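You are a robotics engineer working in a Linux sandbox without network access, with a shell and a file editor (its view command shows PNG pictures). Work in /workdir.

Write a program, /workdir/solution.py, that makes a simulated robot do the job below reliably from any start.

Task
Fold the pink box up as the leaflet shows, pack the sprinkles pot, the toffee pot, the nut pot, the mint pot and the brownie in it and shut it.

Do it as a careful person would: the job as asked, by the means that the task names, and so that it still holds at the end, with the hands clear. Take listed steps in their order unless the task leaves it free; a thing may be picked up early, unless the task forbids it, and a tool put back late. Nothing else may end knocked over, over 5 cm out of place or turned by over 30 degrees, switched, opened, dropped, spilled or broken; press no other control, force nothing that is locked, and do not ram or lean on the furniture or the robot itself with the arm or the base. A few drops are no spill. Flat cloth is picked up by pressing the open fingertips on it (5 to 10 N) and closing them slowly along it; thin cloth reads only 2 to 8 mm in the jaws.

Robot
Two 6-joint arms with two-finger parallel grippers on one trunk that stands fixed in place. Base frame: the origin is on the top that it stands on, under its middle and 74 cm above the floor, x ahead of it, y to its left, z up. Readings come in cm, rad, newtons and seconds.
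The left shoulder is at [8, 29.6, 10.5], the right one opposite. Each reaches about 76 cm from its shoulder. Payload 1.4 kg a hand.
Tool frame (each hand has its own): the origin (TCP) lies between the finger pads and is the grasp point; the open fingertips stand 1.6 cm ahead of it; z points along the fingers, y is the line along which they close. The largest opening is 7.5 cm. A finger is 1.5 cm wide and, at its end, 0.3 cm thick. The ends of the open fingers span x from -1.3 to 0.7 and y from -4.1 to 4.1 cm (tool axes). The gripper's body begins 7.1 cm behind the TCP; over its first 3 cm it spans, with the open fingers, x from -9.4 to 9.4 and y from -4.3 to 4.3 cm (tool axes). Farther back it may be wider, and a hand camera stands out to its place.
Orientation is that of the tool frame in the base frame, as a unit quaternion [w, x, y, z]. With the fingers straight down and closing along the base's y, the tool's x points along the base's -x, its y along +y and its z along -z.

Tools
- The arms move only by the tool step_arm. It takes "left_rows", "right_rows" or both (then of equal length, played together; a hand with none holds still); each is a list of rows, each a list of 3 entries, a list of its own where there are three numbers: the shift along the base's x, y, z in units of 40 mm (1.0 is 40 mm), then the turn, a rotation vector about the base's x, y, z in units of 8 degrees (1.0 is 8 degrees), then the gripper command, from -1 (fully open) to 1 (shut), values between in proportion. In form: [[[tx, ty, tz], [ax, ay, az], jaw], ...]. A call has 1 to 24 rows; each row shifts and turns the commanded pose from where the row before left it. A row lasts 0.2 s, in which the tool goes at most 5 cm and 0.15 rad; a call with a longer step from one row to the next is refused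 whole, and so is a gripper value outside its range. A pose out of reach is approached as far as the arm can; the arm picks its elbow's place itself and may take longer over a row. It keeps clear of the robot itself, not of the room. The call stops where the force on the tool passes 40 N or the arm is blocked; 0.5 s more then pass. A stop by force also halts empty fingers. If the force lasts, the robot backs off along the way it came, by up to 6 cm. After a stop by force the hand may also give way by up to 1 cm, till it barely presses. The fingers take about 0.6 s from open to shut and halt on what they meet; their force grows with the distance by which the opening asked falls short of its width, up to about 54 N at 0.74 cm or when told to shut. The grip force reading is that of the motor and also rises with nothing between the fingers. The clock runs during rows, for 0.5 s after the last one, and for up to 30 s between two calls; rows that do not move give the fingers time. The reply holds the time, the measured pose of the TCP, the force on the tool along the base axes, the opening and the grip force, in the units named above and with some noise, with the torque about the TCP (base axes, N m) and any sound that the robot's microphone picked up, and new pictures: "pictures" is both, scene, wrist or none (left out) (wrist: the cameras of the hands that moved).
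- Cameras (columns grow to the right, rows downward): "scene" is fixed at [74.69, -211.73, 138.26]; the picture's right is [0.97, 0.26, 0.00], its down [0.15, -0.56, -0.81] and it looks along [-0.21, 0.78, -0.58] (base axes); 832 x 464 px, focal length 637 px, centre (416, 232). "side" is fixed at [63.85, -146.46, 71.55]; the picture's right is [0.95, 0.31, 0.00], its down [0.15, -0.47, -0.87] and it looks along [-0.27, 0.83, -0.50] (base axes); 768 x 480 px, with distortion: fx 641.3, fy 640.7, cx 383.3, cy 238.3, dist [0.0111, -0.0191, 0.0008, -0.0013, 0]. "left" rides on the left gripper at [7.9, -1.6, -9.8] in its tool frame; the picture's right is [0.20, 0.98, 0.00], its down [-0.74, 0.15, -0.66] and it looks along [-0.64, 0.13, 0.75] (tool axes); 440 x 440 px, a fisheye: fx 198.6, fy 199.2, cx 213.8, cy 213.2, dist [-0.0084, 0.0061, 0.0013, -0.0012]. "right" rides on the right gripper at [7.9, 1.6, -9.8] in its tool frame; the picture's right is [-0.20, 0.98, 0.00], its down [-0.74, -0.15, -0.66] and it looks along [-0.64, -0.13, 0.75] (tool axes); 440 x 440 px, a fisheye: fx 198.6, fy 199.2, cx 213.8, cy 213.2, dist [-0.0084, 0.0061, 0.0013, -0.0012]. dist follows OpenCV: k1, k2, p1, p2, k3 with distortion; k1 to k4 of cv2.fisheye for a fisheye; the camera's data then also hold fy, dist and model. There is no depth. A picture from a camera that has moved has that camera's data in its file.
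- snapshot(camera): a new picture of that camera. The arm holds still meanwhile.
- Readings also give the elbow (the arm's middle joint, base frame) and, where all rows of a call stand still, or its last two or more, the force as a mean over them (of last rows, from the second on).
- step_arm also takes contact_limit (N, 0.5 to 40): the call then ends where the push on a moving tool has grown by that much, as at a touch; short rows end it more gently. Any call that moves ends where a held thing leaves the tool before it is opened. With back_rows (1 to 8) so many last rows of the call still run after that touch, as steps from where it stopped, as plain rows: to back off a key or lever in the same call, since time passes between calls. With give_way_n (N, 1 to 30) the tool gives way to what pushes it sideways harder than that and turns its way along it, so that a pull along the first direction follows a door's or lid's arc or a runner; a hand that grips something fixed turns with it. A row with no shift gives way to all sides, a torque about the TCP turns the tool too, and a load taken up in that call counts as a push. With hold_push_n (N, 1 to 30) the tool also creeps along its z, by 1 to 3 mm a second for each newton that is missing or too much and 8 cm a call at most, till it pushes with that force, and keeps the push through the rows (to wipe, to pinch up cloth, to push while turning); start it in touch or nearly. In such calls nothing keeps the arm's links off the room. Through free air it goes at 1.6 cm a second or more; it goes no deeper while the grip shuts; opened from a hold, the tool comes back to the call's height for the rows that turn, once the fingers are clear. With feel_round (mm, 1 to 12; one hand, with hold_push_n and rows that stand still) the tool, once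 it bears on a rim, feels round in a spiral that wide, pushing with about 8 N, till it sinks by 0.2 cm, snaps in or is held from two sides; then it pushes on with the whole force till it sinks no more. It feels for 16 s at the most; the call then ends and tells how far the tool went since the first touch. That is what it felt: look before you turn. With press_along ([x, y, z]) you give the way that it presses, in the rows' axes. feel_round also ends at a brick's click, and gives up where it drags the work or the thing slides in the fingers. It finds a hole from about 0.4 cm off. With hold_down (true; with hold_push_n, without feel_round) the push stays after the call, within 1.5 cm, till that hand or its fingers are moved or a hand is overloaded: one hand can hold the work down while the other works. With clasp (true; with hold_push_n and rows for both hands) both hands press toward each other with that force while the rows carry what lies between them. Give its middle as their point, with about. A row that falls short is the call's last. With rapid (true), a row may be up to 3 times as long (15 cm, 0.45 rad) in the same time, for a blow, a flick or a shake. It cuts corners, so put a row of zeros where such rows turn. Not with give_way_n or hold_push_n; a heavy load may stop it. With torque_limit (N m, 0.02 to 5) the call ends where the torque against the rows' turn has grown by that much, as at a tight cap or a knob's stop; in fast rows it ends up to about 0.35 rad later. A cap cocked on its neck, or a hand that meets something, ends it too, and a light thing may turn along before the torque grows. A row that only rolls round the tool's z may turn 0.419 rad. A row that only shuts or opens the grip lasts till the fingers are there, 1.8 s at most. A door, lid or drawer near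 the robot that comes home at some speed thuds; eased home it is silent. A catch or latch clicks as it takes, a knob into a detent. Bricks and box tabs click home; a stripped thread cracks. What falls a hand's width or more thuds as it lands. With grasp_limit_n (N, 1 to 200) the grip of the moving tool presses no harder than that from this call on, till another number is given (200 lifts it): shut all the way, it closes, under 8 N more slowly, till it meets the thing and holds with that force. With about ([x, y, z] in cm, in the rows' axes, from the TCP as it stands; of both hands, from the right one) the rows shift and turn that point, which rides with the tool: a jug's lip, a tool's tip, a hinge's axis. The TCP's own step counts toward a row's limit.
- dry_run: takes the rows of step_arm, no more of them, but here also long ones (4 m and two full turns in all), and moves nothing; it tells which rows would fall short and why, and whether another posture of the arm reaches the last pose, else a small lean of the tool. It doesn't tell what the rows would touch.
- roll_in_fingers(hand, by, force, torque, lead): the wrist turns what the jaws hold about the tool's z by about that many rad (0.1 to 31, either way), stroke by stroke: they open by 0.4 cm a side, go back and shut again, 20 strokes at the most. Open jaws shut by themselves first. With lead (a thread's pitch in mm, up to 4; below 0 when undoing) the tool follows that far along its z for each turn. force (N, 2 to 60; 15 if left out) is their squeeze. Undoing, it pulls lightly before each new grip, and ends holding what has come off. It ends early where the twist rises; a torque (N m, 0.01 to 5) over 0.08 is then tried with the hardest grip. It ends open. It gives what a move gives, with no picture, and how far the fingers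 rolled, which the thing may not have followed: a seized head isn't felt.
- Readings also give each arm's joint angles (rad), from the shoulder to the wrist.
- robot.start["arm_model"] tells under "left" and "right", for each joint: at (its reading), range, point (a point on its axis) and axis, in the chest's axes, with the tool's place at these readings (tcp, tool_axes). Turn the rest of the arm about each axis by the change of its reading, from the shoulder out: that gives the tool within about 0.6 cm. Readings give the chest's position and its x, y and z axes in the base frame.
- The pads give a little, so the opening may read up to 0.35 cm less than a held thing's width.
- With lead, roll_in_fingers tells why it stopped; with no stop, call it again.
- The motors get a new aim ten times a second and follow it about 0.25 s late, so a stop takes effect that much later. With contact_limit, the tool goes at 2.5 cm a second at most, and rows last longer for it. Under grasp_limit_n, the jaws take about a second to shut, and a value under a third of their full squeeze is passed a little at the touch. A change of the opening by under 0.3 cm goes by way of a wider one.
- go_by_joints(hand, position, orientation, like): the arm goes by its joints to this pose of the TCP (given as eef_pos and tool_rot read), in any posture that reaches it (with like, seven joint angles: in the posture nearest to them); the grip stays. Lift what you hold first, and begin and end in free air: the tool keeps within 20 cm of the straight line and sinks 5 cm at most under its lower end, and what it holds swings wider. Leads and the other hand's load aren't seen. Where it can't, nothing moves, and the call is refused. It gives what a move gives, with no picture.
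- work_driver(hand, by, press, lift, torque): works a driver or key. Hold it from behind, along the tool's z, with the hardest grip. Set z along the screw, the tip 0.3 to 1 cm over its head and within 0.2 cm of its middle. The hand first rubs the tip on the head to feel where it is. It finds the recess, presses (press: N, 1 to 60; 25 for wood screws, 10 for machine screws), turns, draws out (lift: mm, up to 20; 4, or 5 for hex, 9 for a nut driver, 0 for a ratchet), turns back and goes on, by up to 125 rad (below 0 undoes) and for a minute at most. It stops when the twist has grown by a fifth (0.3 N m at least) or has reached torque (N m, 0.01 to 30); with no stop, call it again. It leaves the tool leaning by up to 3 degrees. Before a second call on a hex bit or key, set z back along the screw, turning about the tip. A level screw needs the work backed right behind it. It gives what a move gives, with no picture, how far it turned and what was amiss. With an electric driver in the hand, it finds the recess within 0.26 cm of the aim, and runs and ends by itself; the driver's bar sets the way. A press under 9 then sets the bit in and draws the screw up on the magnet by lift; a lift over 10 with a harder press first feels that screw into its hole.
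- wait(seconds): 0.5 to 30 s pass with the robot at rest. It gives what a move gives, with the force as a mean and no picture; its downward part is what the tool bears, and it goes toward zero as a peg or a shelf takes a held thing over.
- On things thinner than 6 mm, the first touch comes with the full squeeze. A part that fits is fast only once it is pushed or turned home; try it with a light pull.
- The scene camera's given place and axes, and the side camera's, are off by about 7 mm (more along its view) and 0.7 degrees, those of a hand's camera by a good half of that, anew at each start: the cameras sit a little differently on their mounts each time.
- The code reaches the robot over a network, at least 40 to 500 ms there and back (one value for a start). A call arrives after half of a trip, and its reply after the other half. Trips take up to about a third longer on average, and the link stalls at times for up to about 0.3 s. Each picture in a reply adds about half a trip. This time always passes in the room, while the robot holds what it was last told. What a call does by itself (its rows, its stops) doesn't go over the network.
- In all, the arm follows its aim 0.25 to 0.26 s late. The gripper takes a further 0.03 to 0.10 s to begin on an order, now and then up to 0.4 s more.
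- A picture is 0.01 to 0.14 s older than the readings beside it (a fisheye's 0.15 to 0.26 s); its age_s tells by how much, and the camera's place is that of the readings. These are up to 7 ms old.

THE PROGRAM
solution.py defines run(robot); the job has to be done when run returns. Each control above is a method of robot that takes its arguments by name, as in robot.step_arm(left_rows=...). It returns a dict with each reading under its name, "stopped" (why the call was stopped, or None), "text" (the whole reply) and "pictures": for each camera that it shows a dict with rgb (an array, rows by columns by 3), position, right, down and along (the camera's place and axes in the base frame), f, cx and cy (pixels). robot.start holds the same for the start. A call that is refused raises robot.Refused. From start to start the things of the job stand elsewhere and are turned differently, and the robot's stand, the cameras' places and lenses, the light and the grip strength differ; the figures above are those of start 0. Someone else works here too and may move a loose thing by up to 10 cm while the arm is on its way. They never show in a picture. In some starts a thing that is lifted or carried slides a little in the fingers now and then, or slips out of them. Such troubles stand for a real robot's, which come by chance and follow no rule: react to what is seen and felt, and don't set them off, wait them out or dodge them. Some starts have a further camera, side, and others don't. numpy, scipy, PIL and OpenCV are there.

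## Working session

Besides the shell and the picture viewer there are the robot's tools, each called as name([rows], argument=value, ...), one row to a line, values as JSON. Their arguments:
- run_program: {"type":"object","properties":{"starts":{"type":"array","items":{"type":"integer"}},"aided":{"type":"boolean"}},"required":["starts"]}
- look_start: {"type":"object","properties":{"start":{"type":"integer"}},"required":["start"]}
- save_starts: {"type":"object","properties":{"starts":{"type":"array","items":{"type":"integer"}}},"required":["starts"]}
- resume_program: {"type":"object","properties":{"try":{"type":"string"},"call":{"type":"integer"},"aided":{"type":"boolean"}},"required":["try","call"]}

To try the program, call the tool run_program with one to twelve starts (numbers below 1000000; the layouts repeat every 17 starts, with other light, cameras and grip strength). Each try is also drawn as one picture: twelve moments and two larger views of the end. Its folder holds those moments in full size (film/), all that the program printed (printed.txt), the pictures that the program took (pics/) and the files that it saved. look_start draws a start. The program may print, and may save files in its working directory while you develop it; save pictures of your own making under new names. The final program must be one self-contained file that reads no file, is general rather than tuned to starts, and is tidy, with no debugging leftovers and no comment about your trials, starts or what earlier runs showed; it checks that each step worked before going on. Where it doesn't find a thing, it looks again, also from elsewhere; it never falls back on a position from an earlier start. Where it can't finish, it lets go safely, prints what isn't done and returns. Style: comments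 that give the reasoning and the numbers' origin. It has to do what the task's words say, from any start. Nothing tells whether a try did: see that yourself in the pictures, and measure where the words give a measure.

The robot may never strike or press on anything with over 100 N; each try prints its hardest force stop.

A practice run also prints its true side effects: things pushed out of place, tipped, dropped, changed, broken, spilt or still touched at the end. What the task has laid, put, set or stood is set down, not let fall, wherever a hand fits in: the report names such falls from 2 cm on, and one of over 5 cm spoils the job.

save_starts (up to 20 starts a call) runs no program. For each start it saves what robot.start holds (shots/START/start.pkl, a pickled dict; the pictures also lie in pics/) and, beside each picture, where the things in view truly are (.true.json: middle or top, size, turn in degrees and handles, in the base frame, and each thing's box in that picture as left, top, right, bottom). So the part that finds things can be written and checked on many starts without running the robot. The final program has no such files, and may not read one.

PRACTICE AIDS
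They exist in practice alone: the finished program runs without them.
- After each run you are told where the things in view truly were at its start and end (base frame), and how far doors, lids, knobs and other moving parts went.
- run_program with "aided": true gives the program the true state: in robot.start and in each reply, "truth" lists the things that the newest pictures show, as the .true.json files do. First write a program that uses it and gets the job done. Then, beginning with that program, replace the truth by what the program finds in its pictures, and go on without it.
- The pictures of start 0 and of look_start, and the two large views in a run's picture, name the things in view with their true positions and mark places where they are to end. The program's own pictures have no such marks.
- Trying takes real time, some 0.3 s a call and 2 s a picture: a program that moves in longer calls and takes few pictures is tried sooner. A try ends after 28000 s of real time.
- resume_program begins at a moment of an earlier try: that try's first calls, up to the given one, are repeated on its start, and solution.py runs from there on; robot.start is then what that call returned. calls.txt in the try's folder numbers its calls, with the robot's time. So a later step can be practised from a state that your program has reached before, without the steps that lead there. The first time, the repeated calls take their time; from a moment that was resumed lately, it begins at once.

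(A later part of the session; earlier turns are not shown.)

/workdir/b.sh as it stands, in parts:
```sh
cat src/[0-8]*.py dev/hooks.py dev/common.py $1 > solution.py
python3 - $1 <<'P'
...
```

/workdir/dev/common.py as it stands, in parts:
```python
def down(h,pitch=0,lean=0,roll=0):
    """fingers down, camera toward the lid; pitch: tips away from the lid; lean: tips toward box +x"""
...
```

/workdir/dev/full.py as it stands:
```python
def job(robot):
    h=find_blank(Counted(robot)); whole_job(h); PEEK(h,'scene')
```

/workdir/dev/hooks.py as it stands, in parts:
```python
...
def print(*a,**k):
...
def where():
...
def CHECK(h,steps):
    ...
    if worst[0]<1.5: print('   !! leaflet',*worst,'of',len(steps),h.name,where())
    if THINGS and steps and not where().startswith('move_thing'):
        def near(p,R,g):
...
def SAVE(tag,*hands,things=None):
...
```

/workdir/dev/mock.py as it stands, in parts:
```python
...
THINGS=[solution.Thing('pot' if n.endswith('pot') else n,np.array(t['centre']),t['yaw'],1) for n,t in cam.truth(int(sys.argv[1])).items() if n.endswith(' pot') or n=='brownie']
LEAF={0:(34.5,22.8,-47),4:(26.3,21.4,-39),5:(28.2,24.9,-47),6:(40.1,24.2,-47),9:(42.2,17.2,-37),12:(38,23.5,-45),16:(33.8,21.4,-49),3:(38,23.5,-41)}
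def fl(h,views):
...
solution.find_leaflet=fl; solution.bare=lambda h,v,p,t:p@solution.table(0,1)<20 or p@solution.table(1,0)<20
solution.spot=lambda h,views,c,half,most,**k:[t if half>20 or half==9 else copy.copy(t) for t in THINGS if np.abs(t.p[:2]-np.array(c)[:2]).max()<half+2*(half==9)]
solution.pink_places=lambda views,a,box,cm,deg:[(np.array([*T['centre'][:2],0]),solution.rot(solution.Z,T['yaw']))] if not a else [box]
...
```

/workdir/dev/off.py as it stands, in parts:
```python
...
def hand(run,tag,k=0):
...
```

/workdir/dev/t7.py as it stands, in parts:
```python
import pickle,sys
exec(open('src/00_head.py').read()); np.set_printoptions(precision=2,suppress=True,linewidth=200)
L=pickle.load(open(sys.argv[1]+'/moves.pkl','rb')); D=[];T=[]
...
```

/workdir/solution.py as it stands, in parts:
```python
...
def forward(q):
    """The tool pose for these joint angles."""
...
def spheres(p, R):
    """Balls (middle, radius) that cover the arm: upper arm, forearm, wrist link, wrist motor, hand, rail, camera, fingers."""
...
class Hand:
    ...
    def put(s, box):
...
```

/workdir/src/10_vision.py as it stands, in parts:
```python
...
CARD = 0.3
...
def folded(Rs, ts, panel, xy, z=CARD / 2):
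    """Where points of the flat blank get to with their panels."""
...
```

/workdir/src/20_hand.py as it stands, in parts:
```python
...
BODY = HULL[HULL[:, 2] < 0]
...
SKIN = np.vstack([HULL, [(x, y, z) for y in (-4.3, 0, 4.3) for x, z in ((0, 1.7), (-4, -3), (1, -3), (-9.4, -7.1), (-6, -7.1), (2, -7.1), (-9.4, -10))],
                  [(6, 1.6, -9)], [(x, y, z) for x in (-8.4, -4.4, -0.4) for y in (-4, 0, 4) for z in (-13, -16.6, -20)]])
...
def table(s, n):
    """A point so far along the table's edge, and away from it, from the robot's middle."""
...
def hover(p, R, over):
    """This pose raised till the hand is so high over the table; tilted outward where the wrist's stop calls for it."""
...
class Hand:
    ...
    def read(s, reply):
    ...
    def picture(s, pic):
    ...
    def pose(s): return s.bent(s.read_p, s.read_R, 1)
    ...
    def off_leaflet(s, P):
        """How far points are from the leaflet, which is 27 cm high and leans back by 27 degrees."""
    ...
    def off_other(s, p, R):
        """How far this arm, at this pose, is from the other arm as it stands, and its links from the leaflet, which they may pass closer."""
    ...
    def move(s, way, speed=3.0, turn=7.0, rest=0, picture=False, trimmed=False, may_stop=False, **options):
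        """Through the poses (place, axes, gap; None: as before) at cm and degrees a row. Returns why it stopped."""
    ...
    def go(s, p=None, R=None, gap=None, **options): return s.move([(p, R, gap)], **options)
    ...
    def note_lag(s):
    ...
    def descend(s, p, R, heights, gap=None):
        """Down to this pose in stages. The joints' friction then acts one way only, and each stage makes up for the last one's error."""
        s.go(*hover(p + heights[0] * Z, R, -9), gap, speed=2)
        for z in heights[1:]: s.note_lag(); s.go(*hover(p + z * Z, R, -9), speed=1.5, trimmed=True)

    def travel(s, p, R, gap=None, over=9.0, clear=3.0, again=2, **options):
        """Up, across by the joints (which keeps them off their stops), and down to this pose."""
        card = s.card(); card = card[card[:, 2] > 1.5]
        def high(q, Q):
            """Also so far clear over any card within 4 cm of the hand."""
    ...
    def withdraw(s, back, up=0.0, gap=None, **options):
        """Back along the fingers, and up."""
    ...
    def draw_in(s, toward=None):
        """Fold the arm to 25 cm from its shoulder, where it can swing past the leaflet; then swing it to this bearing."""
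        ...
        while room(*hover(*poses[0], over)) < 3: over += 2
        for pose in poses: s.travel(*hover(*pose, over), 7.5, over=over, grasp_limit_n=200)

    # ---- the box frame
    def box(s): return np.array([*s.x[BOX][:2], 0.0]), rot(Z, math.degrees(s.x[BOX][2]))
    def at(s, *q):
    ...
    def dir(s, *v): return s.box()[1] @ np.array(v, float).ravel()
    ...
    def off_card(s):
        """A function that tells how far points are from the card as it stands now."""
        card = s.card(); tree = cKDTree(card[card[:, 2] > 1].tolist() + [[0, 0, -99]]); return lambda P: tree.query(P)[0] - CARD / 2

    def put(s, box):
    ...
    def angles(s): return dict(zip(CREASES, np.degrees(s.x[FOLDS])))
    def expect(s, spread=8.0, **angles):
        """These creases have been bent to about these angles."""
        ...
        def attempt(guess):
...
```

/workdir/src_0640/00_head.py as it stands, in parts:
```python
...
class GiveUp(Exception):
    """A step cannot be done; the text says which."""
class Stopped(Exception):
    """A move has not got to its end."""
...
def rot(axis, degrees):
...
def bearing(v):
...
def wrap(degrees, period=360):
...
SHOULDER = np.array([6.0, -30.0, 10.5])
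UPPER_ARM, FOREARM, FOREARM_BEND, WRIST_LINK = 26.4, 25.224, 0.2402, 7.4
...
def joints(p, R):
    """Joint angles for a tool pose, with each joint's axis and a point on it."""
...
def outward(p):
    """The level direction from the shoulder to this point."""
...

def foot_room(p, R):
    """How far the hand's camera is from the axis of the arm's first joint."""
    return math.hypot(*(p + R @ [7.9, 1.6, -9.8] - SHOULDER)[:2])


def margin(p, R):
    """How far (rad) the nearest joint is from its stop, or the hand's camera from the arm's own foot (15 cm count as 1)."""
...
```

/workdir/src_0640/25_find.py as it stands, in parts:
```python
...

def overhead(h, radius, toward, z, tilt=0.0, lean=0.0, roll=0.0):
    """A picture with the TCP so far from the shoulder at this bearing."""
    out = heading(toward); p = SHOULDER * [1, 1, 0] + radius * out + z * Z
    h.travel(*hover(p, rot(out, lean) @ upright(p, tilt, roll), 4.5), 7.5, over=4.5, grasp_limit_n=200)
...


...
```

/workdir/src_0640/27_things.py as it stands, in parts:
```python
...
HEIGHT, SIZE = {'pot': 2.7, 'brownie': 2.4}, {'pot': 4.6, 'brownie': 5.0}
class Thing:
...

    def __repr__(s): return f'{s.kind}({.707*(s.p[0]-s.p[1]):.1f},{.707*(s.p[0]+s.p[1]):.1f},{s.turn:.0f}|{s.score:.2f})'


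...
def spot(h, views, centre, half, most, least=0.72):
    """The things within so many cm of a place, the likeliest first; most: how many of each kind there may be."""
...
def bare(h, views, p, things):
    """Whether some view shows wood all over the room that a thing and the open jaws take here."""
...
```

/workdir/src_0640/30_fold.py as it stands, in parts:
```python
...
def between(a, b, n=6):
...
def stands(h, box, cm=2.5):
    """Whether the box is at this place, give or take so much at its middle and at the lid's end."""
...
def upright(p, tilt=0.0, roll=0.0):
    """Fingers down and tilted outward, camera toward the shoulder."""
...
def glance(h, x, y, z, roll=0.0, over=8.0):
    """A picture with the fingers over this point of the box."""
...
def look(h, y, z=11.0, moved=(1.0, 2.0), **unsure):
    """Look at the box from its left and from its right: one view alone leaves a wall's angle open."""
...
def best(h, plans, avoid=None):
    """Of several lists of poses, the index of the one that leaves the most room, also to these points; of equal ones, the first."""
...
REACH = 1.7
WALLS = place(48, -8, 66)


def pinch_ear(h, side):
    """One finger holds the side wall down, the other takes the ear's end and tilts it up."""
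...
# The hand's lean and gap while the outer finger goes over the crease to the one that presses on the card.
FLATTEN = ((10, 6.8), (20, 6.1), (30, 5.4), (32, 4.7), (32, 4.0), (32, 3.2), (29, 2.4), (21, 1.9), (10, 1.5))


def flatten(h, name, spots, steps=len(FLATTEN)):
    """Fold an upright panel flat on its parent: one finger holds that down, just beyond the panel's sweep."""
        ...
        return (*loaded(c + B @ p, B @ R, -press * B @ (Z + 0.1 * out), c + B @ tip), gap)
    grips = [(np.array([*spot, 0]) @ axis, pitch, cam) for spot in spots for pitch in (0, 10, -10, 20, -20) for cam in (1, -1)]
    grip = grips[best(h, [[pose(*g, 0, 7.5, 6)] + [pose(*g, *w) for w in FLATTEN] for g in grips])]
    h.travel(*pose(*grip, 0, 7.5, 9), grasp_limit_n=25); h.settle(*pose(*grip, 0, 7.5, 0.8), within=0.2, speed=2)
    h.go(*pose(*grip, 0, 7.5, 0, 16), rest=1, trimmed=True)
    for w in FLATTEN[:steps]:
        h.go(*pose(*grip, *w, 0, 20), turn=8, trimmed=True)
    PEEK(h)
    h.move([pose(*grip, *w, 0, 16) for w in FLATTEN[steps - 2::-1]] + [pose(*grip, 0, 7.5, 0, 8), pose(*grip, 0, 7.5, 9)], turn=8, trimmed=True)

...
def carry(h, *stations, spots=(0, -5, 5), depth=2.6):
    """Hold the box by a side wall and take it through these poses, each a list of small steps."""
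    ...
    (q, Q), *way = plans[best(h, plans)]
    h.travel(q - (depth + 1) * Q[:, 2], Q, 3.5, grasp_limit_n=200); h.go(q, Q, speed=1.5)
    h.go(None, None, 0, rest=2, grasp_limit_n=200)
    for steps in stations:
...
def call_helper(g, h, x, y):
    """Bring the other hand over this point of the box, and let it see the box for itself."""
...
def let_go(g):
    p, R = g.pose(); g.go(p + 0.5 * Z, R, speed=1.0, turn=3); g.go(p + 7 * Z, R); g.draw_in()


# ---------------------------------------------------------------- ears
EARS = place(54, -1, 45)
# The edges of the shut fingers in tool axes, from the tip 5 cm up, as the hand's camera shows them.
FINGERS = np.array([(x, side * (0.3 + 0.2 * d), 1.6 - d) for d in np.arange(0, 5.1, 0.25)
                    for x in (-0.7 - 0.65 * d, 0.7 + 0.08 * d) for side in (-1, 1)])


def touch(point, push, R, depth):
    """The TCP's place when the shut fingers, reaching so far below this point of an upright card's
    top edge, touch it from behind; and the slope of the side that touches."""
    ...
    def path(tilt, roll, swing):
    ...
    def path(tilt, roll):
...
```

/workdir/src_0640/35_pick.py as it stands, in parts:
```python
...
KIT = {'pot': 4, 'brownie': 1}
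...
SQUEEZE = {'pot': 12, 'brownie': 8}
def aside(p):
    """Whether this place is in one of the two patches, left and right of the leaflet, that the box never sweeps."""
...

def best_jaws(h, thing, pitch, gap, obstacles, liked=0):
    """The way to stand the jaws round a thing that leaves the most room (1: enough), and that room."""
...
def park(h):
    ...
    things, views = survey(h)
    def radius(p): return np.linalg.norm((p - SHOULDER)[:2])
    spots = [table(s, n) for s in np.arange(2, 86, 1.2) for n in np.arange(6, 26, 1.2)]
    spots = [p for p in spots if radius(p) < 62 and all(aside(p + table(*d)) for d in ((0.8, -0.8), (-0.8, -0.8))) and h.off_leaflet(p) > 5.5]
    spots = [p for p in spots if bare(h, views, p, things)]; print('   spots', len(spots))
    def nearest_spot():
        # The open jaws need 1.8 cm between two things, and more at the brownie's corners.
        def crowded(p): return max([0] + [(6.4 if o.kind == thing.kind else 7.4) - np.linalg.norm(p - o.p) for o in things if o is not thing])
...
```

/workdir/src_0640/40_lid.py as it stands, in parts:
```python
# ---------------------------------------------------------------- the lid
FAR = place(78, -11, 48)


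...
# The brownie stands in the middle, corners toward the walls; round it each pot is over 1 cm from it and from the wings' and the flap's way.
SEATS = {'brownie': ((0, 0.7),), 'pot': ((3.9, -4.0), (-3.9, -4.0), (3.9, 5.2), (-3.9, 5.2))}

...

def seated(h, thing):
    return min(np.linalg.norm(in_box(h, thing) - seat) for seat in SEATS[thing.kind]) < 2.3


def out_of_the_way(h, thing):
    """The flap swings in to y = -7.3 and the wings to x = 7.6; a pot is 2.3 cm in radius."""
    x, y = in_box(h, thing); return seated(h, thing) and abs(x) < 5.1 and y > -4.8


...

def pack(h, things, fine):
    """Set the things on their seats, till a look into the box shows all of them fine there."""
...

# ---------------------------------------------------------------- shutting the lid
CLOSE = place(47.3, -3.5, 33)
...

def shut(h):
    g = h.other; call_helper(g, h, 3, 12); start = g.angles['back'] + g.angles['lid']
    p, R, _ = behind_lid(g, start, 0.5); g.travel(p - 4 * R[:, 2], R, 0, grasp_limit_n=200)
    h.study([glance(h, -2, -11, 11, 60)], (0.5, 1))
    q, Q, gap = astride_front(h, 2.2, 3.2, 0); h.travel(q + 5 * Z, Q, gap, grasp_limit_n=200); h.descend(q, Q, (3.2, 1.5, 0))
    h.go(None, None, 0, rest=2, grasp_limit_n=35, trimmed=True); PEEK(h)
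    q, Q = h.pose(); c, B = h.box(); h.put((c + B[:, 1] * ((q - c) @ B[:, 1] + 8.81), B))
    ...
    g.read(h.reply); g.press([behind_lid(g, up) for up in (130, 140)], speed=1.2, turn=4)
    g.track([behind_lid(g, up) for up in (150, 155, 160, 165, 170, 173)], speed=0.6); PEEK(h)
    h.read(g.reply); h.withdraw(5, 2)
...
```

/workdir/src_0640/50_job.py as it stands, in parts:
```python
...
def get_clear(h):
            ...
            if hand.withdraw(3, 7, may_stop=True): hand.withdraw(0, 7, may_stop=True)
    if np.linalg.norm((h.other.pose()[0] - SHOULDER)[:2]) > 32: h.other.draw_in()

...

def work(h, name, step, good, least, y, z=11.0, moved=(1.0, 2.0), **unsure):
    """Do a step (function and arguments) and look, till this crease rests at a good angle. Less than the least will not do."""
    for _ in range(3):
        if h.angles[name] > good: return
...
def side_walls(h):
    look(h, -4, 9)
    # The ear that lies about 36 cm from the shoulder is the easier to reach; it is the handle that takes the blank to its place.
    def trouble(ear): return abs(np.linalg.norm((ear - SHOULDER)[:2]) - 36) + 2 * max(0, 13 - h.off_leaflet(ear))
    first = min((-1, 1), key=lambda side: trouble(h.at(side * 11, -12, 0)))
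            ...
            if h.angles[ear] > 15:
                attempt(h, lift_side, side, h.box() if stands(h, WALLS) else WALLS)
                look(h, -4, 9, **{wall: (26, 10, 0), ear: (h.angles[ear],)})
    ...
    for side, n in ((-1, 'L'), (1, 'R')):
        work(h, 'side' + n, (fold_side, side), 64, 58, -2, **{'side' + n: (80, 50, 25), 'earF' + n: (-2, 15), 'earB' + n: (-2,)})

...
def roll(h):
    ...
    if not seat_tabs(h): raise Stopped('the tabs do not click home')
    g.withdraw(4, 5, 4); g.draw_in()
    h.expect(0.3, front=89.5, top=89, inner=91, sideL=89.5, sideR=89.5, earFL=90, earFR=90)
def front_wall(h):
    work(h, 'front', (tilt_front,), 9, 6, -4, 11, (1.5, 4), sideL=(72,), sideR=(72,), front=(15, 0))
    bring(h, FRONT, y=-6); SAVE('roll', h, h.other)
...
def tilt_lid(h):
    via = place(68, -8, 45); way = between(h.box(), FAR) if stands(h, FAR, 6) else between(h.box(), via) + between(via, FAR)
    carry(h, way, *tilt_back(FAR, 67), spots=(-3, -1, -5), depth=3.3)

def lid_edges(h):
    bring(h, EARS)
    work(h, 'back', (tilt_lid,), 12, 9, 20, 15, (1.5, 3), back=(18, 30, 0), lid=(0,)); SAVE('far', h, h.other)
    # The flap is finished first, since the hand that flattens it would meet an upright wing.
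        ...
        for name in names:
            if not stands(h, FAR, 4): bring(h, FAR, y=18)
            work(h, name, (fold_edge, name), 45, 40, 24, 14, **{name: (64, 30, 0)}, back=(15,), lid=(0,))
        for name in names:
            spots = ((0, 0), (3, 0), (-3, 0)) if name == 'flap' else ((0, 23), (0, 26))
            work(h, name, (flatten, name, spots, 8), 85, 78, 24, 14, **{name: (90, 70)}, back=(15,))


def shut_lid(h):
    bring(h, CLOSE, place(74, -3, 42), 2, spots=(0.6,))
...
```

```bash
cd /workdir && python3 - <<'EOF'
import sys; sys.path.insert(0,'dev'); from ed import sub
sub('src/20_hand.py',
('''        """Down to this pose in stages. The joints' friction then acts one way only, and each stage makes up for the last one's error."""
        s.go(*hover(p + heights[0] * Z, R, -9), gap, speed=2)
        for z in heights[1:]: s.note_lag(); s.go(*hover(p + z * Z, R, -9), speed=1.5, trimmed=True)
''','''        """Down to this pose in stages. The joints' friction then acts one way only, and each stage makes up for the last one's error.
        Returns whether the way was free; friction alone reads up to 8 N."""
        s.go(*hover(p + heights[0] * Z, R, -9), gap, speed=2)
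        for z in heights[1:]:
            if s.force[2] > 9: return False
            s.note_lag(); s.go(*hover(p + z * Z, R, -9), speed=1.5, trimmed=True)
        return s.pose()[0][2] < p[2] + 0.9
'''),
('''        """A function that tells how far points are from the card as it stands now."""
        card = s.card(); tree = cKDTree(card[card[:, 2] > 1].tolist() + [[0, 0, -99]]); return lambda P: tree.query(P)[0] - CARD / 2
''','''        """A function that tells how far points are from the card that stands up, and from the room under it."""
        card = np.vstack([s.card() - z * Z for z in range(12)]); tree = cKDTree(card[card[:, 2] > 1].tolist() + [[0, 0, -99]])
        return lambda P: tree.query(P, distance_upper_bound=3)[0] - CARD / 2
'''))
sub('src/30_fold.py',
('''FLATTEN = ((10, 6.8), (20, 6.1), (30, 5.4), (32, 4.7), (32, 4.0), (32, 3.2), (29, 2.4), (21, 1.9), (10, 1.5))


def flatten(h, name, spots, steps=len(FLATTEN)):''','''FLATTEN = {6.8: 10, 6.1: 20, 5.4: 30, 4.7: 32, 4.0: 32, 3.2: 32, 2.4: 29, 2.15: 25, 1.9: 21}


def flatten(h, name, spots, last):'''),
('''    grips = [(np.array([*spot, 0]) @ axis, pitch, cam) for spot in spots for pitch in (0, 10, -10, 20, -20) for cam in (1, -1)]
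    grip = grips[best(h, [[pose(*g, 0, 7.5, 6)] + [pose(*g, *w) for w in FLATTEN] for g in grips])]''',
'''    way = [(lean, gap) for gap, lean in FLATTEN.items() if gap > last + 0.4] + [(FLATTEN[last], last)]
    grips = [(np.array([*spot, 0]) @ axis, pitch, cam) for spot in spots for pitch in (0, 10, -10, 20, -20) for cam in (1, -1)]
    grip = grips[best(h, [[pose(*g, 0, 7.5, 6)] + [pose(*g, *w) for w in way] for g in grips])]'''),
("for w in FLATTEN[:steps]:","for w in way:"),("for w in FLATTEN[steps - 2::-1]]","for w in way[-2::-1]]"),
('''WALLS = place(48, -8, 66)
''','''

def walls_place(h):
    """Where the side walls are folded: turned about the shoulder till the forearm, which reaches over the far wall, clears the leaflet."""
    (c, B), foot = place(48, -8, 66), SHOULDER * [1, 1, 0]
    places = [(foot + rot(Z, turn) @ (c - foot), rot(Z, turn) @ B) for turn in range(0, -15, -2)]
    return next((box for box in places if h.off_leaflet(box[0]) > 25.3), places[-1])
'''))
s=open('src/35_pick.py').read(); a=s.index('def best_jaws'); 
s=s[:a]+'''# The hand from below, every 1.5 cm or so: the fingers' roots, the body with its rail, the camera and its stalk.
UNDERSIDE = np.array([(x, y, -7.1) for x in np.linspace(-9.4, 2, 8) for y in np.linspace(-4.3, 4.3, 7)]
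                     + [(x, y, -9) for x in np.linspace(3, 10, 6) for y in (-1, 0.5, 2, 4)]
                     + [(x, y, z) for z in (-4.5, -6) for x in (0.65 * z - 1.7, 0.3 * z, 1.3) for y in (-5, -3, 3, 5)])


def best_jaws(h, thing, pitch, gap, obstacles, liked=0):
    """The way to stand the jaws round a thing that leaves the most room (1: enough), and that room."""
    home = bearing(SHOULDER - thing.p)
    rolls = range(-100, 101, 10) if thing.kind == 'pot' else wrap(thing.turn - home, 90) + np.array([-90, 0, 90])
    points = np.vstack([FINGERS + np.sign(FINGERS * Y) * gap / 2, UNDERSIDE])
    def room(roll):
        R = jaws(home + roll, pitch); p = holding(h, thing, R); P = p + points @ R.T
        free = min([h.off_leaflet(P).min() / 2, h.off_leaflet(p + SKIN @ R.T).min() / 1.2, (p + BODY @ R.T)[:, 2].min()]
                   + [h.off_other(*pose) / 3 for pose in ((p, R), hover(p, R, 7.5))] + [off(P).min() for off in obstacles])
        # With the elbow nearly straight, the wrist's friction swings the tips by a centimetre.
        stretched = max(0, FOREARM_BEND + 0.65 - joints(p + 2 * Z, R)[0][2])
        # The last centimetre of room is worth less than the first.
        free = np.interp(free, (-9, 0, 0.7, 1.6), (-9, 0, 0.75, 1))
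        return min(free, margin(p, R) / 0.1, margin(p + 3 * Z, R) / 0.1) - stretched - (0.003 if liked else 0.0007) * abs(roll - liked) - 0.003 * abs(pitch - 15), R
    return max(map(room, rolls), key=lambda r: r[0])


def refind(h, thing, things):
    """Look at a thing from close by; someone may have moved it. Returns whether it is in the picture."""
    found = spot(h, [h.view()], thing.p, 13, KIT); print('   refind', thing, found); seen = False; strays = []
    for new in found:
        # What stands where a known thing stood is that thing, whatever it looks like from here.
        known = min(things, key=new.apart)
        if new.apart(known) > 2.5:
            strays += [new] * (new.kind == thing.kind and new.score > 0.85)
        elif new.kind == known.kind:
            known.p, known.turn, seen = new.p, new.turn, seen or known is thing
    if strays and not seen:
        new = min(strays, key=thing.apart); thing.p, thing.turn = new.p, new.turn
    return seen or bool(strays)


def floor_at(h, p):
    c, B = h.box(); return CARD if np.abs(B.T @ (p - c)).max() < 9 else 0.0


def move_thing(h, thing, things, choose, failures, over=5.5):
    """Pick a thing up and set it down at the place (and turn, or None) that choose gives; after a failure, with the jaws turned otherwise."""
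    obstacles = [lambda P, o=o: off_thing(P, o) for o in things if o is not thing] + [h.off_card()]
    # The robot keeps the hand about 6 cm from the axis of its mast.
    obstacles.append(lambda P: np.hypot(P[:, 0], P[:, 1]) - 6)
    def plan(pitches):
        goal, turn = choose(); there = Thing('pot' if turn is None else thing.kind, goal, turn or 0.0)
        ways = [(best_jaws(h, thing, pitch, wide, obstacles, (0, 0, 60, -60)[failures % 4]), best_jaws(h, there, pitch, SIZE[thing.kind] + 1, obstacles), pitch)
                for pitch in pitches]
        (a, R), (b, Q), pitch = max(ways, key=lambda w: min(w[0][0], w[1][0]) + 0.1 * (w[0][0] + w[1][0])); print('   room', round(a, 2), round(b, 2), pitch)
        return R, Q, goal, pitch
    for _ in range(4):
        wide, was = SIZE[thing.kind] + (1.7 if floor_at(h, thing.p) else 2.2), thing.p
        R, _, _, pitch = plan(range(0, 55, 5)); h.travel(*hover(holding(h, thing, R), R, 7.5), 7.5, over=over, grasp_limit_n=200)
        if not refind(h, thing, things): raise Stopped(f'a {thing.kind} is not where it was')
        if np.linalg.norm(thing.p - was) < 1.5: break
    R, Q, goal, _ = plan((pitch - 5, pitch, pitch + 5)); p = holding(h, thing, R)
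    # Stretched out, the arm stops up to 0.6 cm short of what its camera has shown.
    p = p + outward(p) * np.interp(radius(p), (40, 55), (0, 0.6))
    h.go(*hover(p, R, 6.5 if floor_at(h, thing.p) else 4.4), wide)
    if not h.descend(p, R, (2.8, 1.8, 0.9, 0), wide): raise Stopped(f'the jaws do not get down round a {thing.kind}')
    h.grip(SQUEEZE[thing.kind])
    if abs(h.opening - SIZE[thing.kind]) > 0.9: raise Stopped(f'the jaws have missed a {thing.kind}')
    high = (h.pose()[0] - p)[2]
    # Where something has got under it, it goes back to where it stood.
    for place, Q in ((goal, Q), (thing.p, R)):
        thing.p, thing.turn, R = place, thing.turn + bearing(Q[:, 0]) - bearing(R[:, 0]), Q; p = holding(h, thing, Q) + high * Z
        h.travel(*hover(p, Q, over), over=over, clear=5)
        if h.descend(p, Q, (over - 2.2, 2.2, 0.9, 0)): break
    held = abs(h.opening - SIZE[thing.kind]) < 0.9
    h.go(None, None, SIZE[thing.kind] + 1, rest=1, grasp_limit_n=200, trimmed=True)
    h.move([(*hover(p, Q, over - 2), None), (*hover(p, Q, 8), 7.5)], speed=2, trimmed=True)
    if thing.p is not goal or not held or not refind(h, thing, things): raise Stopped(f'a {thing.kind} has not got to its place')


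def park(h):
    """Clear the table where the box is going to be worked."""
    things, views = survey(h)
    spots = [table(s, n) for s in np.arange(2, 86, 1.2) for n in np.arange(6, 26, 1.2)]
    spots = [p for p in spots if radius(p) < 62 and all(aside(p + table(*d)) for d in ((0.8, -0.8), (-0.8, -0.8))) and h.off_leaflet(p) > 5.5]
    spots = [p for p in spots if min(h.off_other(*hover(p, upright(p, 15), z)) for z in (1, 8)) > 3 and bare(h, views, p, things)]; print('   spots', len(spots))
    def nearest_spot():
        # The open jaws need 1.8 cm between two things, and more at the brownie's corners.
        def crowded(p): return max([0] + [(6.4 if o.kind == thing.kind else 7.4) - np.linalg.norm(p - o.p) for o in things if o is not thing])
        if not spots or min(map(crowded, spots)) > 1: raise GiveUp('there is no room to set the things aside')
        return min(spots, key=lambda p: radius(p) + 0.4 * np.linalg.norm(p - thing.p) + 40 * crowded(p)), None
    failures, done = 0, []
    while failures < 6:
        todo = sorted((t for t in things if not aside(t.p) and t not in done), key=lambda t: radius(t.p))
        if not todo: return things
        thing = todo[0]; done.append(thing)
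        if not attempt(h, move_thing, thing, things, nearest_spot, failures): things, failures = survey(h)[0], failures + 1
    raise GiveUp('the things cannot be set aside')
'''
open('src/35_pick.py','w').write(s)
sub('src/00_head.py',('''def foot_room(p, R):''','''def radius(p):
    """How far this point is from the axis of the arm's first joint."""
    return math.hypot(*(p - SHOULDER)[:2])


def foot_room(p, R):'''),('''    """How far the hand's camera is from the axis of the arm's first joint."""
    return math.hypot(*(p + R @ [7.9, 1.6, -9.8] - SHOULDER)[:2])''','''    """The same for the hand's camera."""
    return radius(p + R @ [7.9, 1.6, -9.8])'''))
sub('src/27_things.py',("    def __repr__","    def apart(s, other): return np.linalg.norm(s.p - other.p)\n\n    def __repr__"))
sub('src/25_find.py',("def overhead(h, radius, toward,","def overhead(h, far, toward,"),("+ radius * out +","+ far * out +"))
sub('src/40_lid.py',
("SEATS = {'brownie': ((0, 0.7),), 'pot': ((3.9, -4.0), (-3.9, -4.0), (3.9, 5.2), (-3.9, 5.2))}","SEATS = {'brownie': ((0, 0.9),), 'pot': ((4.2, -3.7), (-4.2, -3.7), (4.3, 5.1), (-4.3, 5.1))}"),
('''def seated(h, thing):
    return min(np.linalg.norm(in_box(h, thing) - seat) for seat in SEATS[thing.kind]) < 2.3


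def out_of_the_way(h, thing):
    """The flap swings in to y = -7.3 and the wings to x = 7.6; a pot is 2.3 cm in radius."""
    x, y = in_box(h, thing); return seated(h, thing) and abs(x) < 5.1 and y > -4.8
''','''def seated(h, thing, seats):
    """Whether a thing stands on one of these seats and out of the lid's way: the flap swings in to y = -7.3 and the wings to x = 7.8."""
    x, y = in_box(h, thing)
    return abs(x) < 5.5 and y > -5.0 and any(math.dist((x, y), seat) < 2.3 for seat in SEATS[thing.kind] if seat in seats)
'''))
s=open('src/40_lid.py').read(); a=s.index('def pack('); b=s.index('# ---------------------------------------------------------------- shutting')
s=s[:a]+'''def pack(h, things, served):
    """Set the things on their seats, till a look into the box shows all of them there.
    served: the seats on which the hand has set something down. What has only fallen into the box is taken up again."""
    def free_seat():
        # The seat with the most room round it; of free ones, the first.
        pots = [in_box(h, o) for o in things if o is not thing and o.kind == 'pot']
        return max(SEATS[thing.kind], key=lambda seat: min([6.5] + [math.dist(seat, p) for p in pots]))
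    for failures in range(6):
        # What lies in the box comes first, as it may be in the way.
        for thing in sorted((t for t in things if not seated(h, t, served)), key=lambda t: (not floor_at(h, t.p), t.kind == 'pot', np.linalg.norm(in_box(h, t)))):
            seat = free_seat(); served.discard(seat); turn = bearing(h.dir(1, 1, 0)) if thing.kind == 'brownie' else None
            if not attempt(h, move_thing, thing, things, lambda: (h.at(*seat, 0), turn), failures, 9.5): break
            served.add(seat)
        things = take_stock(h)
        if all(seated(h, t, served) for t in things): return
    raise GiveUp('the things cannot all be packed')


'''+s[b:]
open('src/40_lid.py','w').write(s)
sub('src/40_lid.py',
('''def shut(h):
    g = h.other; call_helper(g, h, 3, 12); start = g.angles['back'] + g.angles['lid']
''','''def shut(h, start):
    """The other hand pushes the lid over from this angle, while this one holds the box and then makes a ramp that leads the flap in."""
    g = h.other; g.expect(back=h.angles['back'], lid=h.angles['lid'])
'''),
("h.descend(q, Q, (3.2, 1.5, 0))\n","\n    if not h.descend(q, Q, (3.2, 1.5, 0)): raise Stopped('the jaws do not get astride the front wall')\n"),
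("grasp_limit_n=200); \n","grasp_limit_n=200)\n"),
("for up in (150, 155, 160, 165, 170, 173)], speed=0.6)","for up in (150, 155, 160, 165, 170, 173)], most=15, speed=0.6)"),
("    g.draw_in()\n",'''    g.draw_in()


def is_shut(h):
    """An open lid stands too steep to be seen from above, but it leaves the things in sight."""
    view = glance(h, -2, -11, 11, 60)
    if len(spot(h, [view], h.at(0, 0, 0), 9, KIT)) > 1:
        h.expect(5, back=42, lid=45)
        return False
    look(h, 0, 13, (1.5, 3), lid=(90, 75), back=(88,))
    return h.angles['back'] + h.angles['lid'] > 175
'''))
sub('src/50_job.py',
('''def work(h, name, step, good, least, y, z=11.0, moved=(1.0, 2.0), **unsure):
    """Do a step (function and arguments) and look, till this crease rests at a good angle. Less than the least will not do."""
    for _ in range(3):''','''def work(h, name, steps, good, least, y, z=11.0, moved=(1.0, 2.0), **unsure):
    """Do one step (function and arguments) after the other and look, till this crease rests at a good angle. Less than the least will not do."""
    for step in steps:'''),
("    look(h, -4, 9)\n    # The ear","    look(h, -4, 9); to = walls_place(h)\n    # The ear"),
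("h.box() if stands(h, WALLS) else WALLS","h.box() if stands(h, to) else to"),
("(fold_side, side), 64","[(fold_side, side)] * 3, 64"),("(tilt_front,), 9","[(tilt_front,)] * 3, 9"),("(tilt_lid,), 12","[(tilt_lid,)] * 3, 12"),("(fold_edge, name), 45","[(fold_edge, name)] * 3, 45"),
('''            work(h, name, (flatten, name, spots, 8), 85, 78, 24, 14, **{name: (90, 70)}, back=(15,))
''','''            # Only a flap that rests short of square holds the lid by its friction, so it is pressed down by degrees.
            gaps, good = ((2.4, 2.15, 1.9), 83.5) if name == 'flap' else ((1.9,) * 3, 85)
            work(h, name, [(flatten, name, spots, gap) for gap in gaps], good, 78, 24, 14, **{name: (88, 70)}, back=(15,))
'''),
("np.linalg.norm((h.other.pose()[0] - SHOULDER)[:2])","radius(h.other.pose()[0])"),("np.linalg.norm((ear - SHOULDER)[:2])","radius(ear)"))
s=open('src/50_job.py').read(); a=s.index('def shut_lid')
s=s[:a]+'''def fill(h, things):
    """Pack the box where its lid is out of the hand's way, and bring it to where both hands reach it."""
    served, via = set(), place(74, -3, 42)
    h.other.draw_in(15); look(h, 0, 12)
    for _ in range(3):
        pack(h, things, served); SAVE('packed', h, h.other, things=[])
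        bring(h, CLOSE, via, 2, spots=(0.6,)); things = take_stock(h)
        if all(seated(h, t, served) for t in things): return
        bring(h, FAR, via, 2, spots=(0.6,)); things = take_stock(h)
    raise GiveUp('the things do not stay in their places')


def shut_lid(h):
    SAVE('close', h, h.other, things=[])
    g = h.other; call_helper(g, h, 3, 12); start = g.angles['back'] + g.angles['lid']
    for _ in range(3):
        attempt(h, shut, start)
        if is_shut(h): return
    raise GiveUp('the lid does not stay shut')


def whole_job(h):
    things = park(h); SAVE('parked', h, h.other, things=things)
    side_walls(h); SAVE('sides', h, h.other)
    ears(h); SAVE('ears', h, h.other)
    front_wall(h); SAVE('tray', h, h.other)
    lid_edges(h); SAVE('edges', h, h.other)
    fill(h, things)
    shut_lid(h)
    print('DONE')
'''
open('src/50_job.py','w').write(s)
sub('dev/mock.py',("LEAF={0:(34.5,22.8,-47),","LEAF={2:(40.6,18.6,-39),7:(38.5,22.1,-53),8:(36.4,24.2,-47),10:(40.6,15.1,-39),11:(35.7,24.2,-47),13:(37.1,22.1,-49),0:(34.5,22.8,-47),"),
("solution.spot=lambda h,views,c,half,most,**k:[","solution.spot=lambda h,views,c,half,most,**k:[] if sys._getframe(1).f_code.co_name=='is_shut' else ["))
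EOF
sh b.sh dev/full.py; (time python3 dev/mock.py 10 > m10.txt 2>&1) 2>&1 | grep real & python3 dev/mock.py 13 > m13.txt 2>&1; wait; cut -c1-170 m10.txt | grep -v "^plan" ; echo; cut -c1-170 m13.txt | grep -v "^plan"
```

```text
real	1m49.656s
   room 0.85 0.85 45
   room 0.85 0.85 45
   room 0.98 0.91 20
   room 0.98 0.91 20
   room 0.94 0.94 35
   room 0.94 0.94 35
   room 0.19 0.41 50
   room 0.19 0.41 50
=== saved parked at call 93
   !! low -2.86 pinch_ear:1071
=== saved sides at call 168
   !! margin -0.02 row 17 of 34 fold_ear:1227 [-0.53 -1.    2.33  0.83  1.71 -0.55] [ 0.07  0.03  0.   -0.01 -0.02 -0.01  0.01  0.04] [ 20.73 -43.82  20.14]
=== saved ears at call 232
   !! margin -0.02 row 12 of 13 carry:1166 [-0.78  0.78  1.11  1.55  1.36  0.21] [ 0.38  0.29  0.19  0.09 -0.02] [ 33.74 -51.28   6.16]
   !! margin -0.06 row 18 of 19 carry:1163 [-0.07  0.83  0.8   1.59  1.91  0.85] [ 0.16  0.16  0.16  0.05 -0.06] [ 47.19 -35.05   9.01]
=== saved roll at call 256
   !! leaflet -0.7 5 [ 2.  -4.3 -7.1] 23 17 7 of 8 left stand:1279
   !! leaflet 0.2 0 [ 2.  -4.3 -7.1] 23 17 7 of 6 left stand:1279
=== saved tray at call 381
=== saved far at call 405
   !! other arm 0.9 row 22 of 23 right fold_edge:1525
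   !! margin -0.07 row 17 of 23 fold_edge:1525 [0.37 0.26 1.68 1.6  2.78 1.52] [ 0.06  0.03 -0.   -0.03 -0.07 -0.04 -0.03 -0.03] [ 36.11 -33.17  16.99]
   !! other arm 1.4 row 0 of 1 right fold_edge:1525
   !! margin 0.0 row 0 of 1 fold_edge:1525 [0.27 0.61 1.58 1.53 2.57 1.02] [0.] [ 36.17 -34.05   7.82]
   !! other arm 1.4 row 0 of 1 right fold_edge:1525
   !! margin 0.0 row 0 of 1 fold_edge:1525 [0.27 0.61 1.58 1.53 2.57 1.02] [0.] [ 36.17 -34.05   7.82]
   !! other arm 1.4 row 0 of 1 right fold_edge:1525
   !! margin 0.0 row 0 of 1 fold_edge:1525 [0.27 0.61 1.58 1.53 2.57 1.02] [0.] [ 36.17 -34.05   7.82]
   !! other arm 1.4 row 0 of 1 right fold_edge:1525
   !! margin 0.0 row 0 of 1 fold_edge:1525 [0.27 0.61 1.58 1.53 2.57 1.02] [0.] [ 36.17 -34.05   7.82]
   !! other arm 1.8 row 0 of 3 right fold_edge:1526
=== saved edges at call 506
   room 0.68 0.71 30
   room 0.68 0.71 30
   !! thing 0.5 right grip:629
   room 0.81 0.58 45
   room 0.81 0.58 45
   !! thing 0.6 right grip:629
   room 0.91 0.64 45
   room 0.91 0.64 45
   !! thing 0.9 right grip:629
   room 0.4 0.19 15
   !! other arm 2.4 row 30 of 33 right move_thing:1454
   !! leaflet 0.2 30 [-9.4 -4.3 -7.1] 18 24 22 of 33 right move_thing:1454
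   room 0.4 0.19 15
   !! thing -0.7 right grip:629
   !! other arm 2.4 row 3 of 34 right move_thing:1468
   !! leaflet 0.3 3 [-9.4 -4.3 -8. ] 18 24 23 of 34 right move_thing:1468
   room 0.94 0.27 35
   room 0.94 0.27 35
   !! thing -0.6 right grip:629
=== saved packed at call 600
=== saved close at call 617
   !! other arm 2.7 row 2 of 3 left shut:1607
   !! other arm 2.6 row 1 of 2 left shut:1607
   !! other arm 2.6 row 0 of 2 left shut:1607
   !! other arm 2.7 row 0 of 2 left shut:1607
   !! other arm 2.8 row 0 of 2 left shut:1607
DONE
mock done

   room 0.99 1.0 15
   room 0.99 1.0 15
   room 0.98 0.98 20
   room 0.98 0.98 20
   room 0.94 0.93 35
   room 0.94 0.93 35
   room 0.92 0.91 40
   room 0.92 0.91 40
=== saved parked at call 90
   !! low -2.86 pinch_ear:1071
=== saved sides at call 166
   !! margin -0.02 row 17 of 34 fold_ear:1227 [-0.53 -1.    2.33  0.83  1.71 -0.55] [ 0.07  0.03  0.   -0.01 -0.02 -0.01  0.01  0.04] [ 20.73 -43.82  20.14]
=== saved ears at call 230
   !! margin -0.02 row 12 of 13 carry:1166 [-0.78  0.78  1.11  1.55  1.36  0.21] [ 0.38  0.29  0.19  0.09 -0.02] [ 33.74 -51.28   6.16]
=== saved roll at call 254
=== saved tray at call 379
=== saved far at call 403
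=== saved edges at call 501
   room 0.89 0.71 30
   room 0.89 0.71 30
   !! thing 0.5 right grip:629
   room 0.76 0.58 45
   room 0.76 0.58 45
   !! thing 0.6 right grip:629
   room 0.9 0.64 45
   room 0.9 0.64 45
   !! thing 0.9 right grip:629
   room 0.87 0.19 15
   room 0.87 0.19 15
   !! thing 0.1 right grip:629
   room 0.93 0.27 35
   room 0.93 0.27 35
   !! thing -0.7 right grip:629
=== saved packed at call 593
=== saved close at call 610
   !! other arm 2.7 row 2 of 3 left shut:1607
   !! other arm 2.6 row 1 of 2 left shut:1607
   !! other arm 2.6 row 0 of 2 left shut:1607
   !! other arm 2.7 row 0 of 2 left shut:1607
   !! other arm 2.8 row 0 of 2 left shut:1607
DONE
mock done
```

```bash
cd /workdir && cat > dev/t21.py <<'EOF'
import sys; sys.path.insert(0,'dev')
from off import *
from solution import *
h,_=hand('076_start45','edges'); g,_=hand('076_start45','edges',1); h.other=g; g.other=h; h.put(FAR)
g.body=spheres(*forward([.26,-0.37, 1.94, 1.07, math.pi / 2, 0]))
T=[Thing('brownie',h.at(0,.9,0),bearing(h.dir(1,1,0)))]+[Thing('pot',h.at(*s,0)) for s in SEATS['pot']]
oc=h.off_card()
for t in T[1:]:
  print('seat',in_box(h,t))
  for pitch in range(0,50,10):
    home=bearing(SHOULDER-t.p); out=[]
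    for roll in range(-100,101,10):
        R=jaws(home+roll,pitch); p=holding(h,t,R); F=p+(FINGERS+np.sign(FINGERS*Y)*5.6/2)@R.T; U=p+UNDERSIDE@R.T
        v=(oc(F).min(),oc(U).min(),min(off_thing(F,o).min() for o in T if o is not t),margin(p+3*Z,R)*10,margin(p,R)*10)
        out.append((min(v),roll,np.round(v,1)))
    out.sort(key=lambda o:-o[0]); print('  ',pitch,[(o[1],o[2]) for o in out[:3]])
EOF
python3 dev/t21.py | sed 's/array//g'
```

```text
seat [ 4.2 -3.7]
   0 [(-100, ([ 0.7,  2. ,  0.2, -2. , -2. ])), (-90, ([ 0.4,  1.9,  0. , -2. , -2. ])), (-80, ([ 0.1,  2. ,  0. , -2. , -2. ]))]
   10 [(-100, ([ 0.7,  1.7,  0.3, -2. , -2. ])), (-90, ([ 0.6,  1.7,  0.2, -2. , -2. ])), (-80, ([ 0.3,  1.8,  0.1, -2. , -2. ]))]
   20 [(-90, ([ 0.7,  1.3,  0.3, -2. , -2. ])), (-80, ([ 0.7,  1.2,  0.2, -2. , -2. ])), (-70, ([ 0.4,  1.2,  0.2, -2. , -2. ]))]
   30 [(30, ([0.6, 1.3, 1.3, 0.7, 2.8])), (0, ([0.5, 0.6, 0.4, 3.1, 4.4])), (10, ([0.4, 0.9, 0.6, 2.8, 4.3]))]
   40 [(50, ([1.1, 0.6, 0.8, 2.3, 3.8])), (20, ([0.7, 0.2, 0.7, 7.1, 7.9])), (40, ([1.2, 0.2, 1.1, 4.7, 5.8]))]
seat [-4.2 -3.7]
   0 [(-100, ([ 0.3,  2. ,  0.4, -2. , -2. ])), (-90, ([ 0.8,  1.9,  0.6, -2. , -2. ])), (-80, ([ 0.3,  1.9,  0.9, -2. , -2. ]))]
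   10 [(-100, ([ 0.6,  1.6,  0.3, -2. , -2. ])), (-90, ([ 0.7,  1.7,  0.5, -2. , -2. ])), (-80, ([ 0.5,  1.7,  0.8, -2. , -2. ]))]
   20 [(-90, ([ 0.6,  1.3,  0.4, -2. , -2. ])), (-80, ([ 0.8,  1.3,  0.6, -2. , -2. ])), (-70, ([ 0.5,  1.6,  0.9, -2. , -2. ]))]
   30 [(-30, ([0.5, 1.5, 1. , 1.8, 3.5])), (-10, ([0.5, 0.6, 0.5, 3.5, 4.8])), (-20, ([0.4, 1.2, 0.8, 2.9, 4.4]))]
   40 [(-40, ([1. , 0.7, 1.3, 5.2, 6.2])), (-30, ([0.8, 0.6, 0.9, 6.6, 7.5])), (-50, ([1.4, 0.2, 1. , 3.1, 4.4]))]
seat [4.3 5.1]
   0 [(100, ([0.1, 2.1, 1.1, 0.9, 2.2])), (-90, ([0. , 2.2, 0.2, 0.4, 1.8])), (90, ([0. , 1.9, 0.8, 0.4, 1.8]))]
   10 [(-50, ([0.2, 1.7, 1.3, 1.4, 2.8])), (-10, ([0.3, 1.7, 0.1, 2. , 3.4])), (-30, ([0.1, 1.8, 0.6, 1.8, 3.2]))]
   20 [(-10, ([0.1, 1.3, 0.3, 5.8, 7. ])), (30, ([0.1, 1.4, 0.1, 5.2, 6.3])), (-40, ([0.1, 1.2, 1.2, 4.7, 5.8]))]
   30 [(-10, ([ 0.2,  0.3,  0.3,  9. , 10.1])), (30, ([0.2, 1.3, 0.2, 8.1, 9.1])), (10, ([ 0.1,  1. ,  0.1,  9. , 10.1]))]
   40 [(-10, ([ 0.1,  0.2,  0.4, 12.1, 12.5])), (10, ([ 0.1,  0.7,  0.1, 12.1, 12.5])), (-60, ([0.1, 0.7, 1.9, 6.4, 7.4]))]
seat [-4.3  5.1]
   0 [(90, ([-0. ,  2.1,  0. ,  0.8,  2.1])), (-80, ([-0.1,  1.9,  0.3,  0.2,  1.7])), (-100, ([-0.1,  2. ,  0.8,  1.2,  2.4]))]
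   10 [(40, ([0.2, 1.7, 1.2, 2. , 3.3])), (10, ([0.2, 1.8, 0.3, 2.4, 3.7])), (0, ([0.3, 1.7, 0.1, 2.4, 3.7]))]
   20 [(0, ([0.3, 1.3, 0.2, 6.1, 7.2])), (40, ([0.1, 1.2, 1.5, 4.9, 6. ])), (-40, ([0.1, 1.6, 0.1, 4.9, 6. ]))]
   30 [(0, ([ 0.2,  0.8,  0.3,  9.3, 10.3])), (30, ([0.1, 0.6, 1.3, 8.2, 9.3])), (-10, ([ 0. ,  1. ,  0.1,  9.2, 10.2]))]
   40 [(0, ([ 0.2,  0.6,  0.4, 12.3, 12.1])), (-20, ([ 0.2,  0.9,  0.1, 11.7, 12.6])), (60, ([0.1, 0.7, 1.6, 6.5, 7.6]))]
```

```bash
cd /workdir && python3 - <<'EOF'
import sys; sys.path.insert(0,'dev'); from ed import sub
s=open('src/30_fold.py').read(); a=s.index('def walls_place'); b=s.index('def pinch_ear')
s=s[:a]+'''def crowding(h):
    """By how many cm the leaflet stands too near for the forearm to reach over the box at its usual places."""
    return float(np.clip(25.3 - h.off_leaflet(table(48, -8)), 0, 5))


def walls_place(h):
    """Where the side walls are folded. Turned about the shoulder, it is reached as easily."""
    (c, B), foot, H = place(48, -8, 66), SHOULDER * [1, 1, 0], rot(Z, -2.6 * crowding(h))
    return foot + H @ (c - foot), H @ B


'''+s[b:]
open('src/30_fold.py','w').write(s)
sub('src/40_lid.py',("FAR = place(78, -11, 48)\n",'''def far_place(h):
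    """Where the lid is worked and the box is packed: far out, with the lid toward the shoulder."""
    return place(78, -11 - 0.9 * crowding(h), 48)
'''),("(4.3, 5.1), (-4.3, 5.1)","(4.2, 5.0), (-4.2, 5.0)"),("((0, 0.9),)","((0, 0.8),)"))
sub('src/50_job.py',("via = place(68, -8, 45); way = between(h.box(), FAR) if stands(h, FAR, 6) else between(h.box(), via) + between(via, FAR)\n    carry(h, way, *tilt_back(FAR, 67)",
"via, far = place(68, -8, 45), far_place(h); way = between(h.box(), far) if stands(h, far, 6) else between(h.box(), via) + between(via, far)\n    carry(h, way, *tilt_back(far, 67)"),
("if not stands(h, FAR, 4): bring(h, FAR, y=18)","if not stands(h, far_place(h), 4): bring(h, far_place(h), y=18)"),("bring(h, FAR, via","bring(h, far_place(h), via"),
("g.withdraw(4, 5, 4); g.draw_in()","g.withdraw(4, 5, 4); g.draw_in(15)"),("h.other.draw_in(15); look(h, 0, 12)","look(h, 0, 12)"))
sub('src/35_pick.py',("min(w[0][0], w[1][0]) + 0.1 * (w[0][0] + w[1][0])","min(w[0][0], w[1][0]) + w[0][0] + w[1][0]"),
('''        free = min([h.off_leaflet(P).min() / 2, h.off_leaflet(p + SKIN @ R.T).min() / 1.2, (p + BODY @ R.T)[:, 2].min()]
                   + [h.off_other(*pose) / 3 for pose in ((p, R), hover(p, R, 7.5))] + [off(P).min() for off in obstacles])
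''','''        free = min([h.off_leaflet(P).min() / 2, (p + BODY @ R.T)[:, 2].min()] + [off(P).min() for off in obstacles]
                   + [min(h.off_other(q, Q) / 3, h.off_leaflet(q + SKIN @ Q.T).min() / 1.2) for q, Q in ((p, R), hover(p, R, 8))])
'''))
sub('dev/hooks.py',("not where().startswith('move_thing')","not where().startswith(('move_thing','grip'))"))
EOF
grep -n "FAR\|WALLS" src/*.py; sh b.sh dev/full.py; (time python3 dev/mock.py 10 > m10.txt 2>&1) 2>&1 | grep real & python3 dev/mock.py 9 > m13.txt 2>&1; wait; cut -c1-170 m10.txt | grep -v "^plan" | uniq ; echo; cut -c1-170 m13.txt | grep -v "^plan" | uniq
```

```text
real	1m49.679s
   room 0.85 0.85 45
   room 0.98 0.91 20
   room 0.94 0.94 35
   room 0.19 0.41 50
=== saved parked at call 93
   !! low -2.86 pinch_ear:1075
=== saved sides at call 168
   !! margin -0.02 row 17 of 34 fold_ear:1231 [-0.53 -1.    2.33  0.83  1.71 -0.55] [ 0.07  0.03  0.   -0.01 -0.02 -0.01  0.01  0.04] [ 20.73 -43.82  20.14]
=== saved ears at call 232
   !! margin -0.02 row 12 of 13 carry:1170 [-0.78  0.78  1.11  1.55  1.36  0.21] [ 0.38  0.29  0.19  0.09 -0.02] [ 33.74 -51.28   6.16]
   !! margin -0.06 row 18 of 19 carry:1167 [-0.07  0.83  0.8   1.59  1.91  0.85] [ 0.16  0.16  0.16  0.05 -0.06] [ 47.19 -35.05   9.01]
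=== saved roll at call 256
   !! leaflet -0.7 5 [ 2.  -4.3 -7.1] 23 17 7 of 8 left stand:1283
   !! leaflet 0.2 0 [ 2.  -4.3 -7.1] 23 17 7 of 6 left stand:1283
=== saved tray at call 382
=== saved far at call 406
=== saved edges at call 502
   room 0.68 0.7 30
   room 0.91 0.64 40
   room 0.91 0.36 45
   room 0.84 0.18 40
   room 0.98 0.2 20
=== saved packed at call 594
=== saved close at call 611
   !! other arm 2.7 row 2 of 3 left shut:1613
   !! other arm 2.6 row 1 of 2 left shut:1613
   !! other arm 2.6 row 0 of 2 left shut:1613
   !! other arm 2.7 row 0 of 2 left shut:1613
   !! other arm 2.8 row 0 of 2 left shut:1613
DONE
mock done

   room 0.86 0.87 40
   room 0.98 0.89 20
   room 0.9 0.93 35
   room 0.96 0.81 30
=== saved parked at call 91
   !! low -2.84 pinch_ear:1075
=== saved sides at call 166
   !! margin -0.02 row 17 of 34 fold_ear:1231 [-0.53 -1.    2.33  0.83  1.71 -0.55] [ 0.07  0.03  0.   -0.01 -0.02 -0.01  0.01  0.04] [ 20.73 -43.82  20.14]
=== saved ears at call 230
   !! margin -0.02 row 12 of 13 carry:1170 [-0.78  0.78  1.11  1.55  1.36  0.21] [ 0.38  0.29  0.19  0.09 -0.02] [ 33.74 -51.28   6.16]
=== saved roll at call 254
   !! leaflet 0.4 5 [ 2.  -4.3 -7.1] 23 17 7 of 8 left stand:1283
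   !! leaflet 1.3 0 [ 2.  -4.3 -7.1] 23 17 7 of 6 left stand:1283
=== saved tray at call 380
=== saved far at call 404
=== saved edges at call 502
   room 0.71 0.2 40
   room 0.76 0.58 40
   room 0.96 0.38 30
   room 0.75 0.21 35
   room 0.87 0.19 40
=== saved packed at call 592
=== saved close at call 609
   !! other arm 2.7 row 2 of 3 left shut:1613
   !! other arm 2.6 row 1 of 2 left shut:1613
   !! other arm 2.6 row 0 of 2 left shut:1613
   !! other arm 2.7 row 0 of 2 left shut:1613
   !! other arm 2.8 row 0 of 2 left shut:1613
DONE
mock done
```

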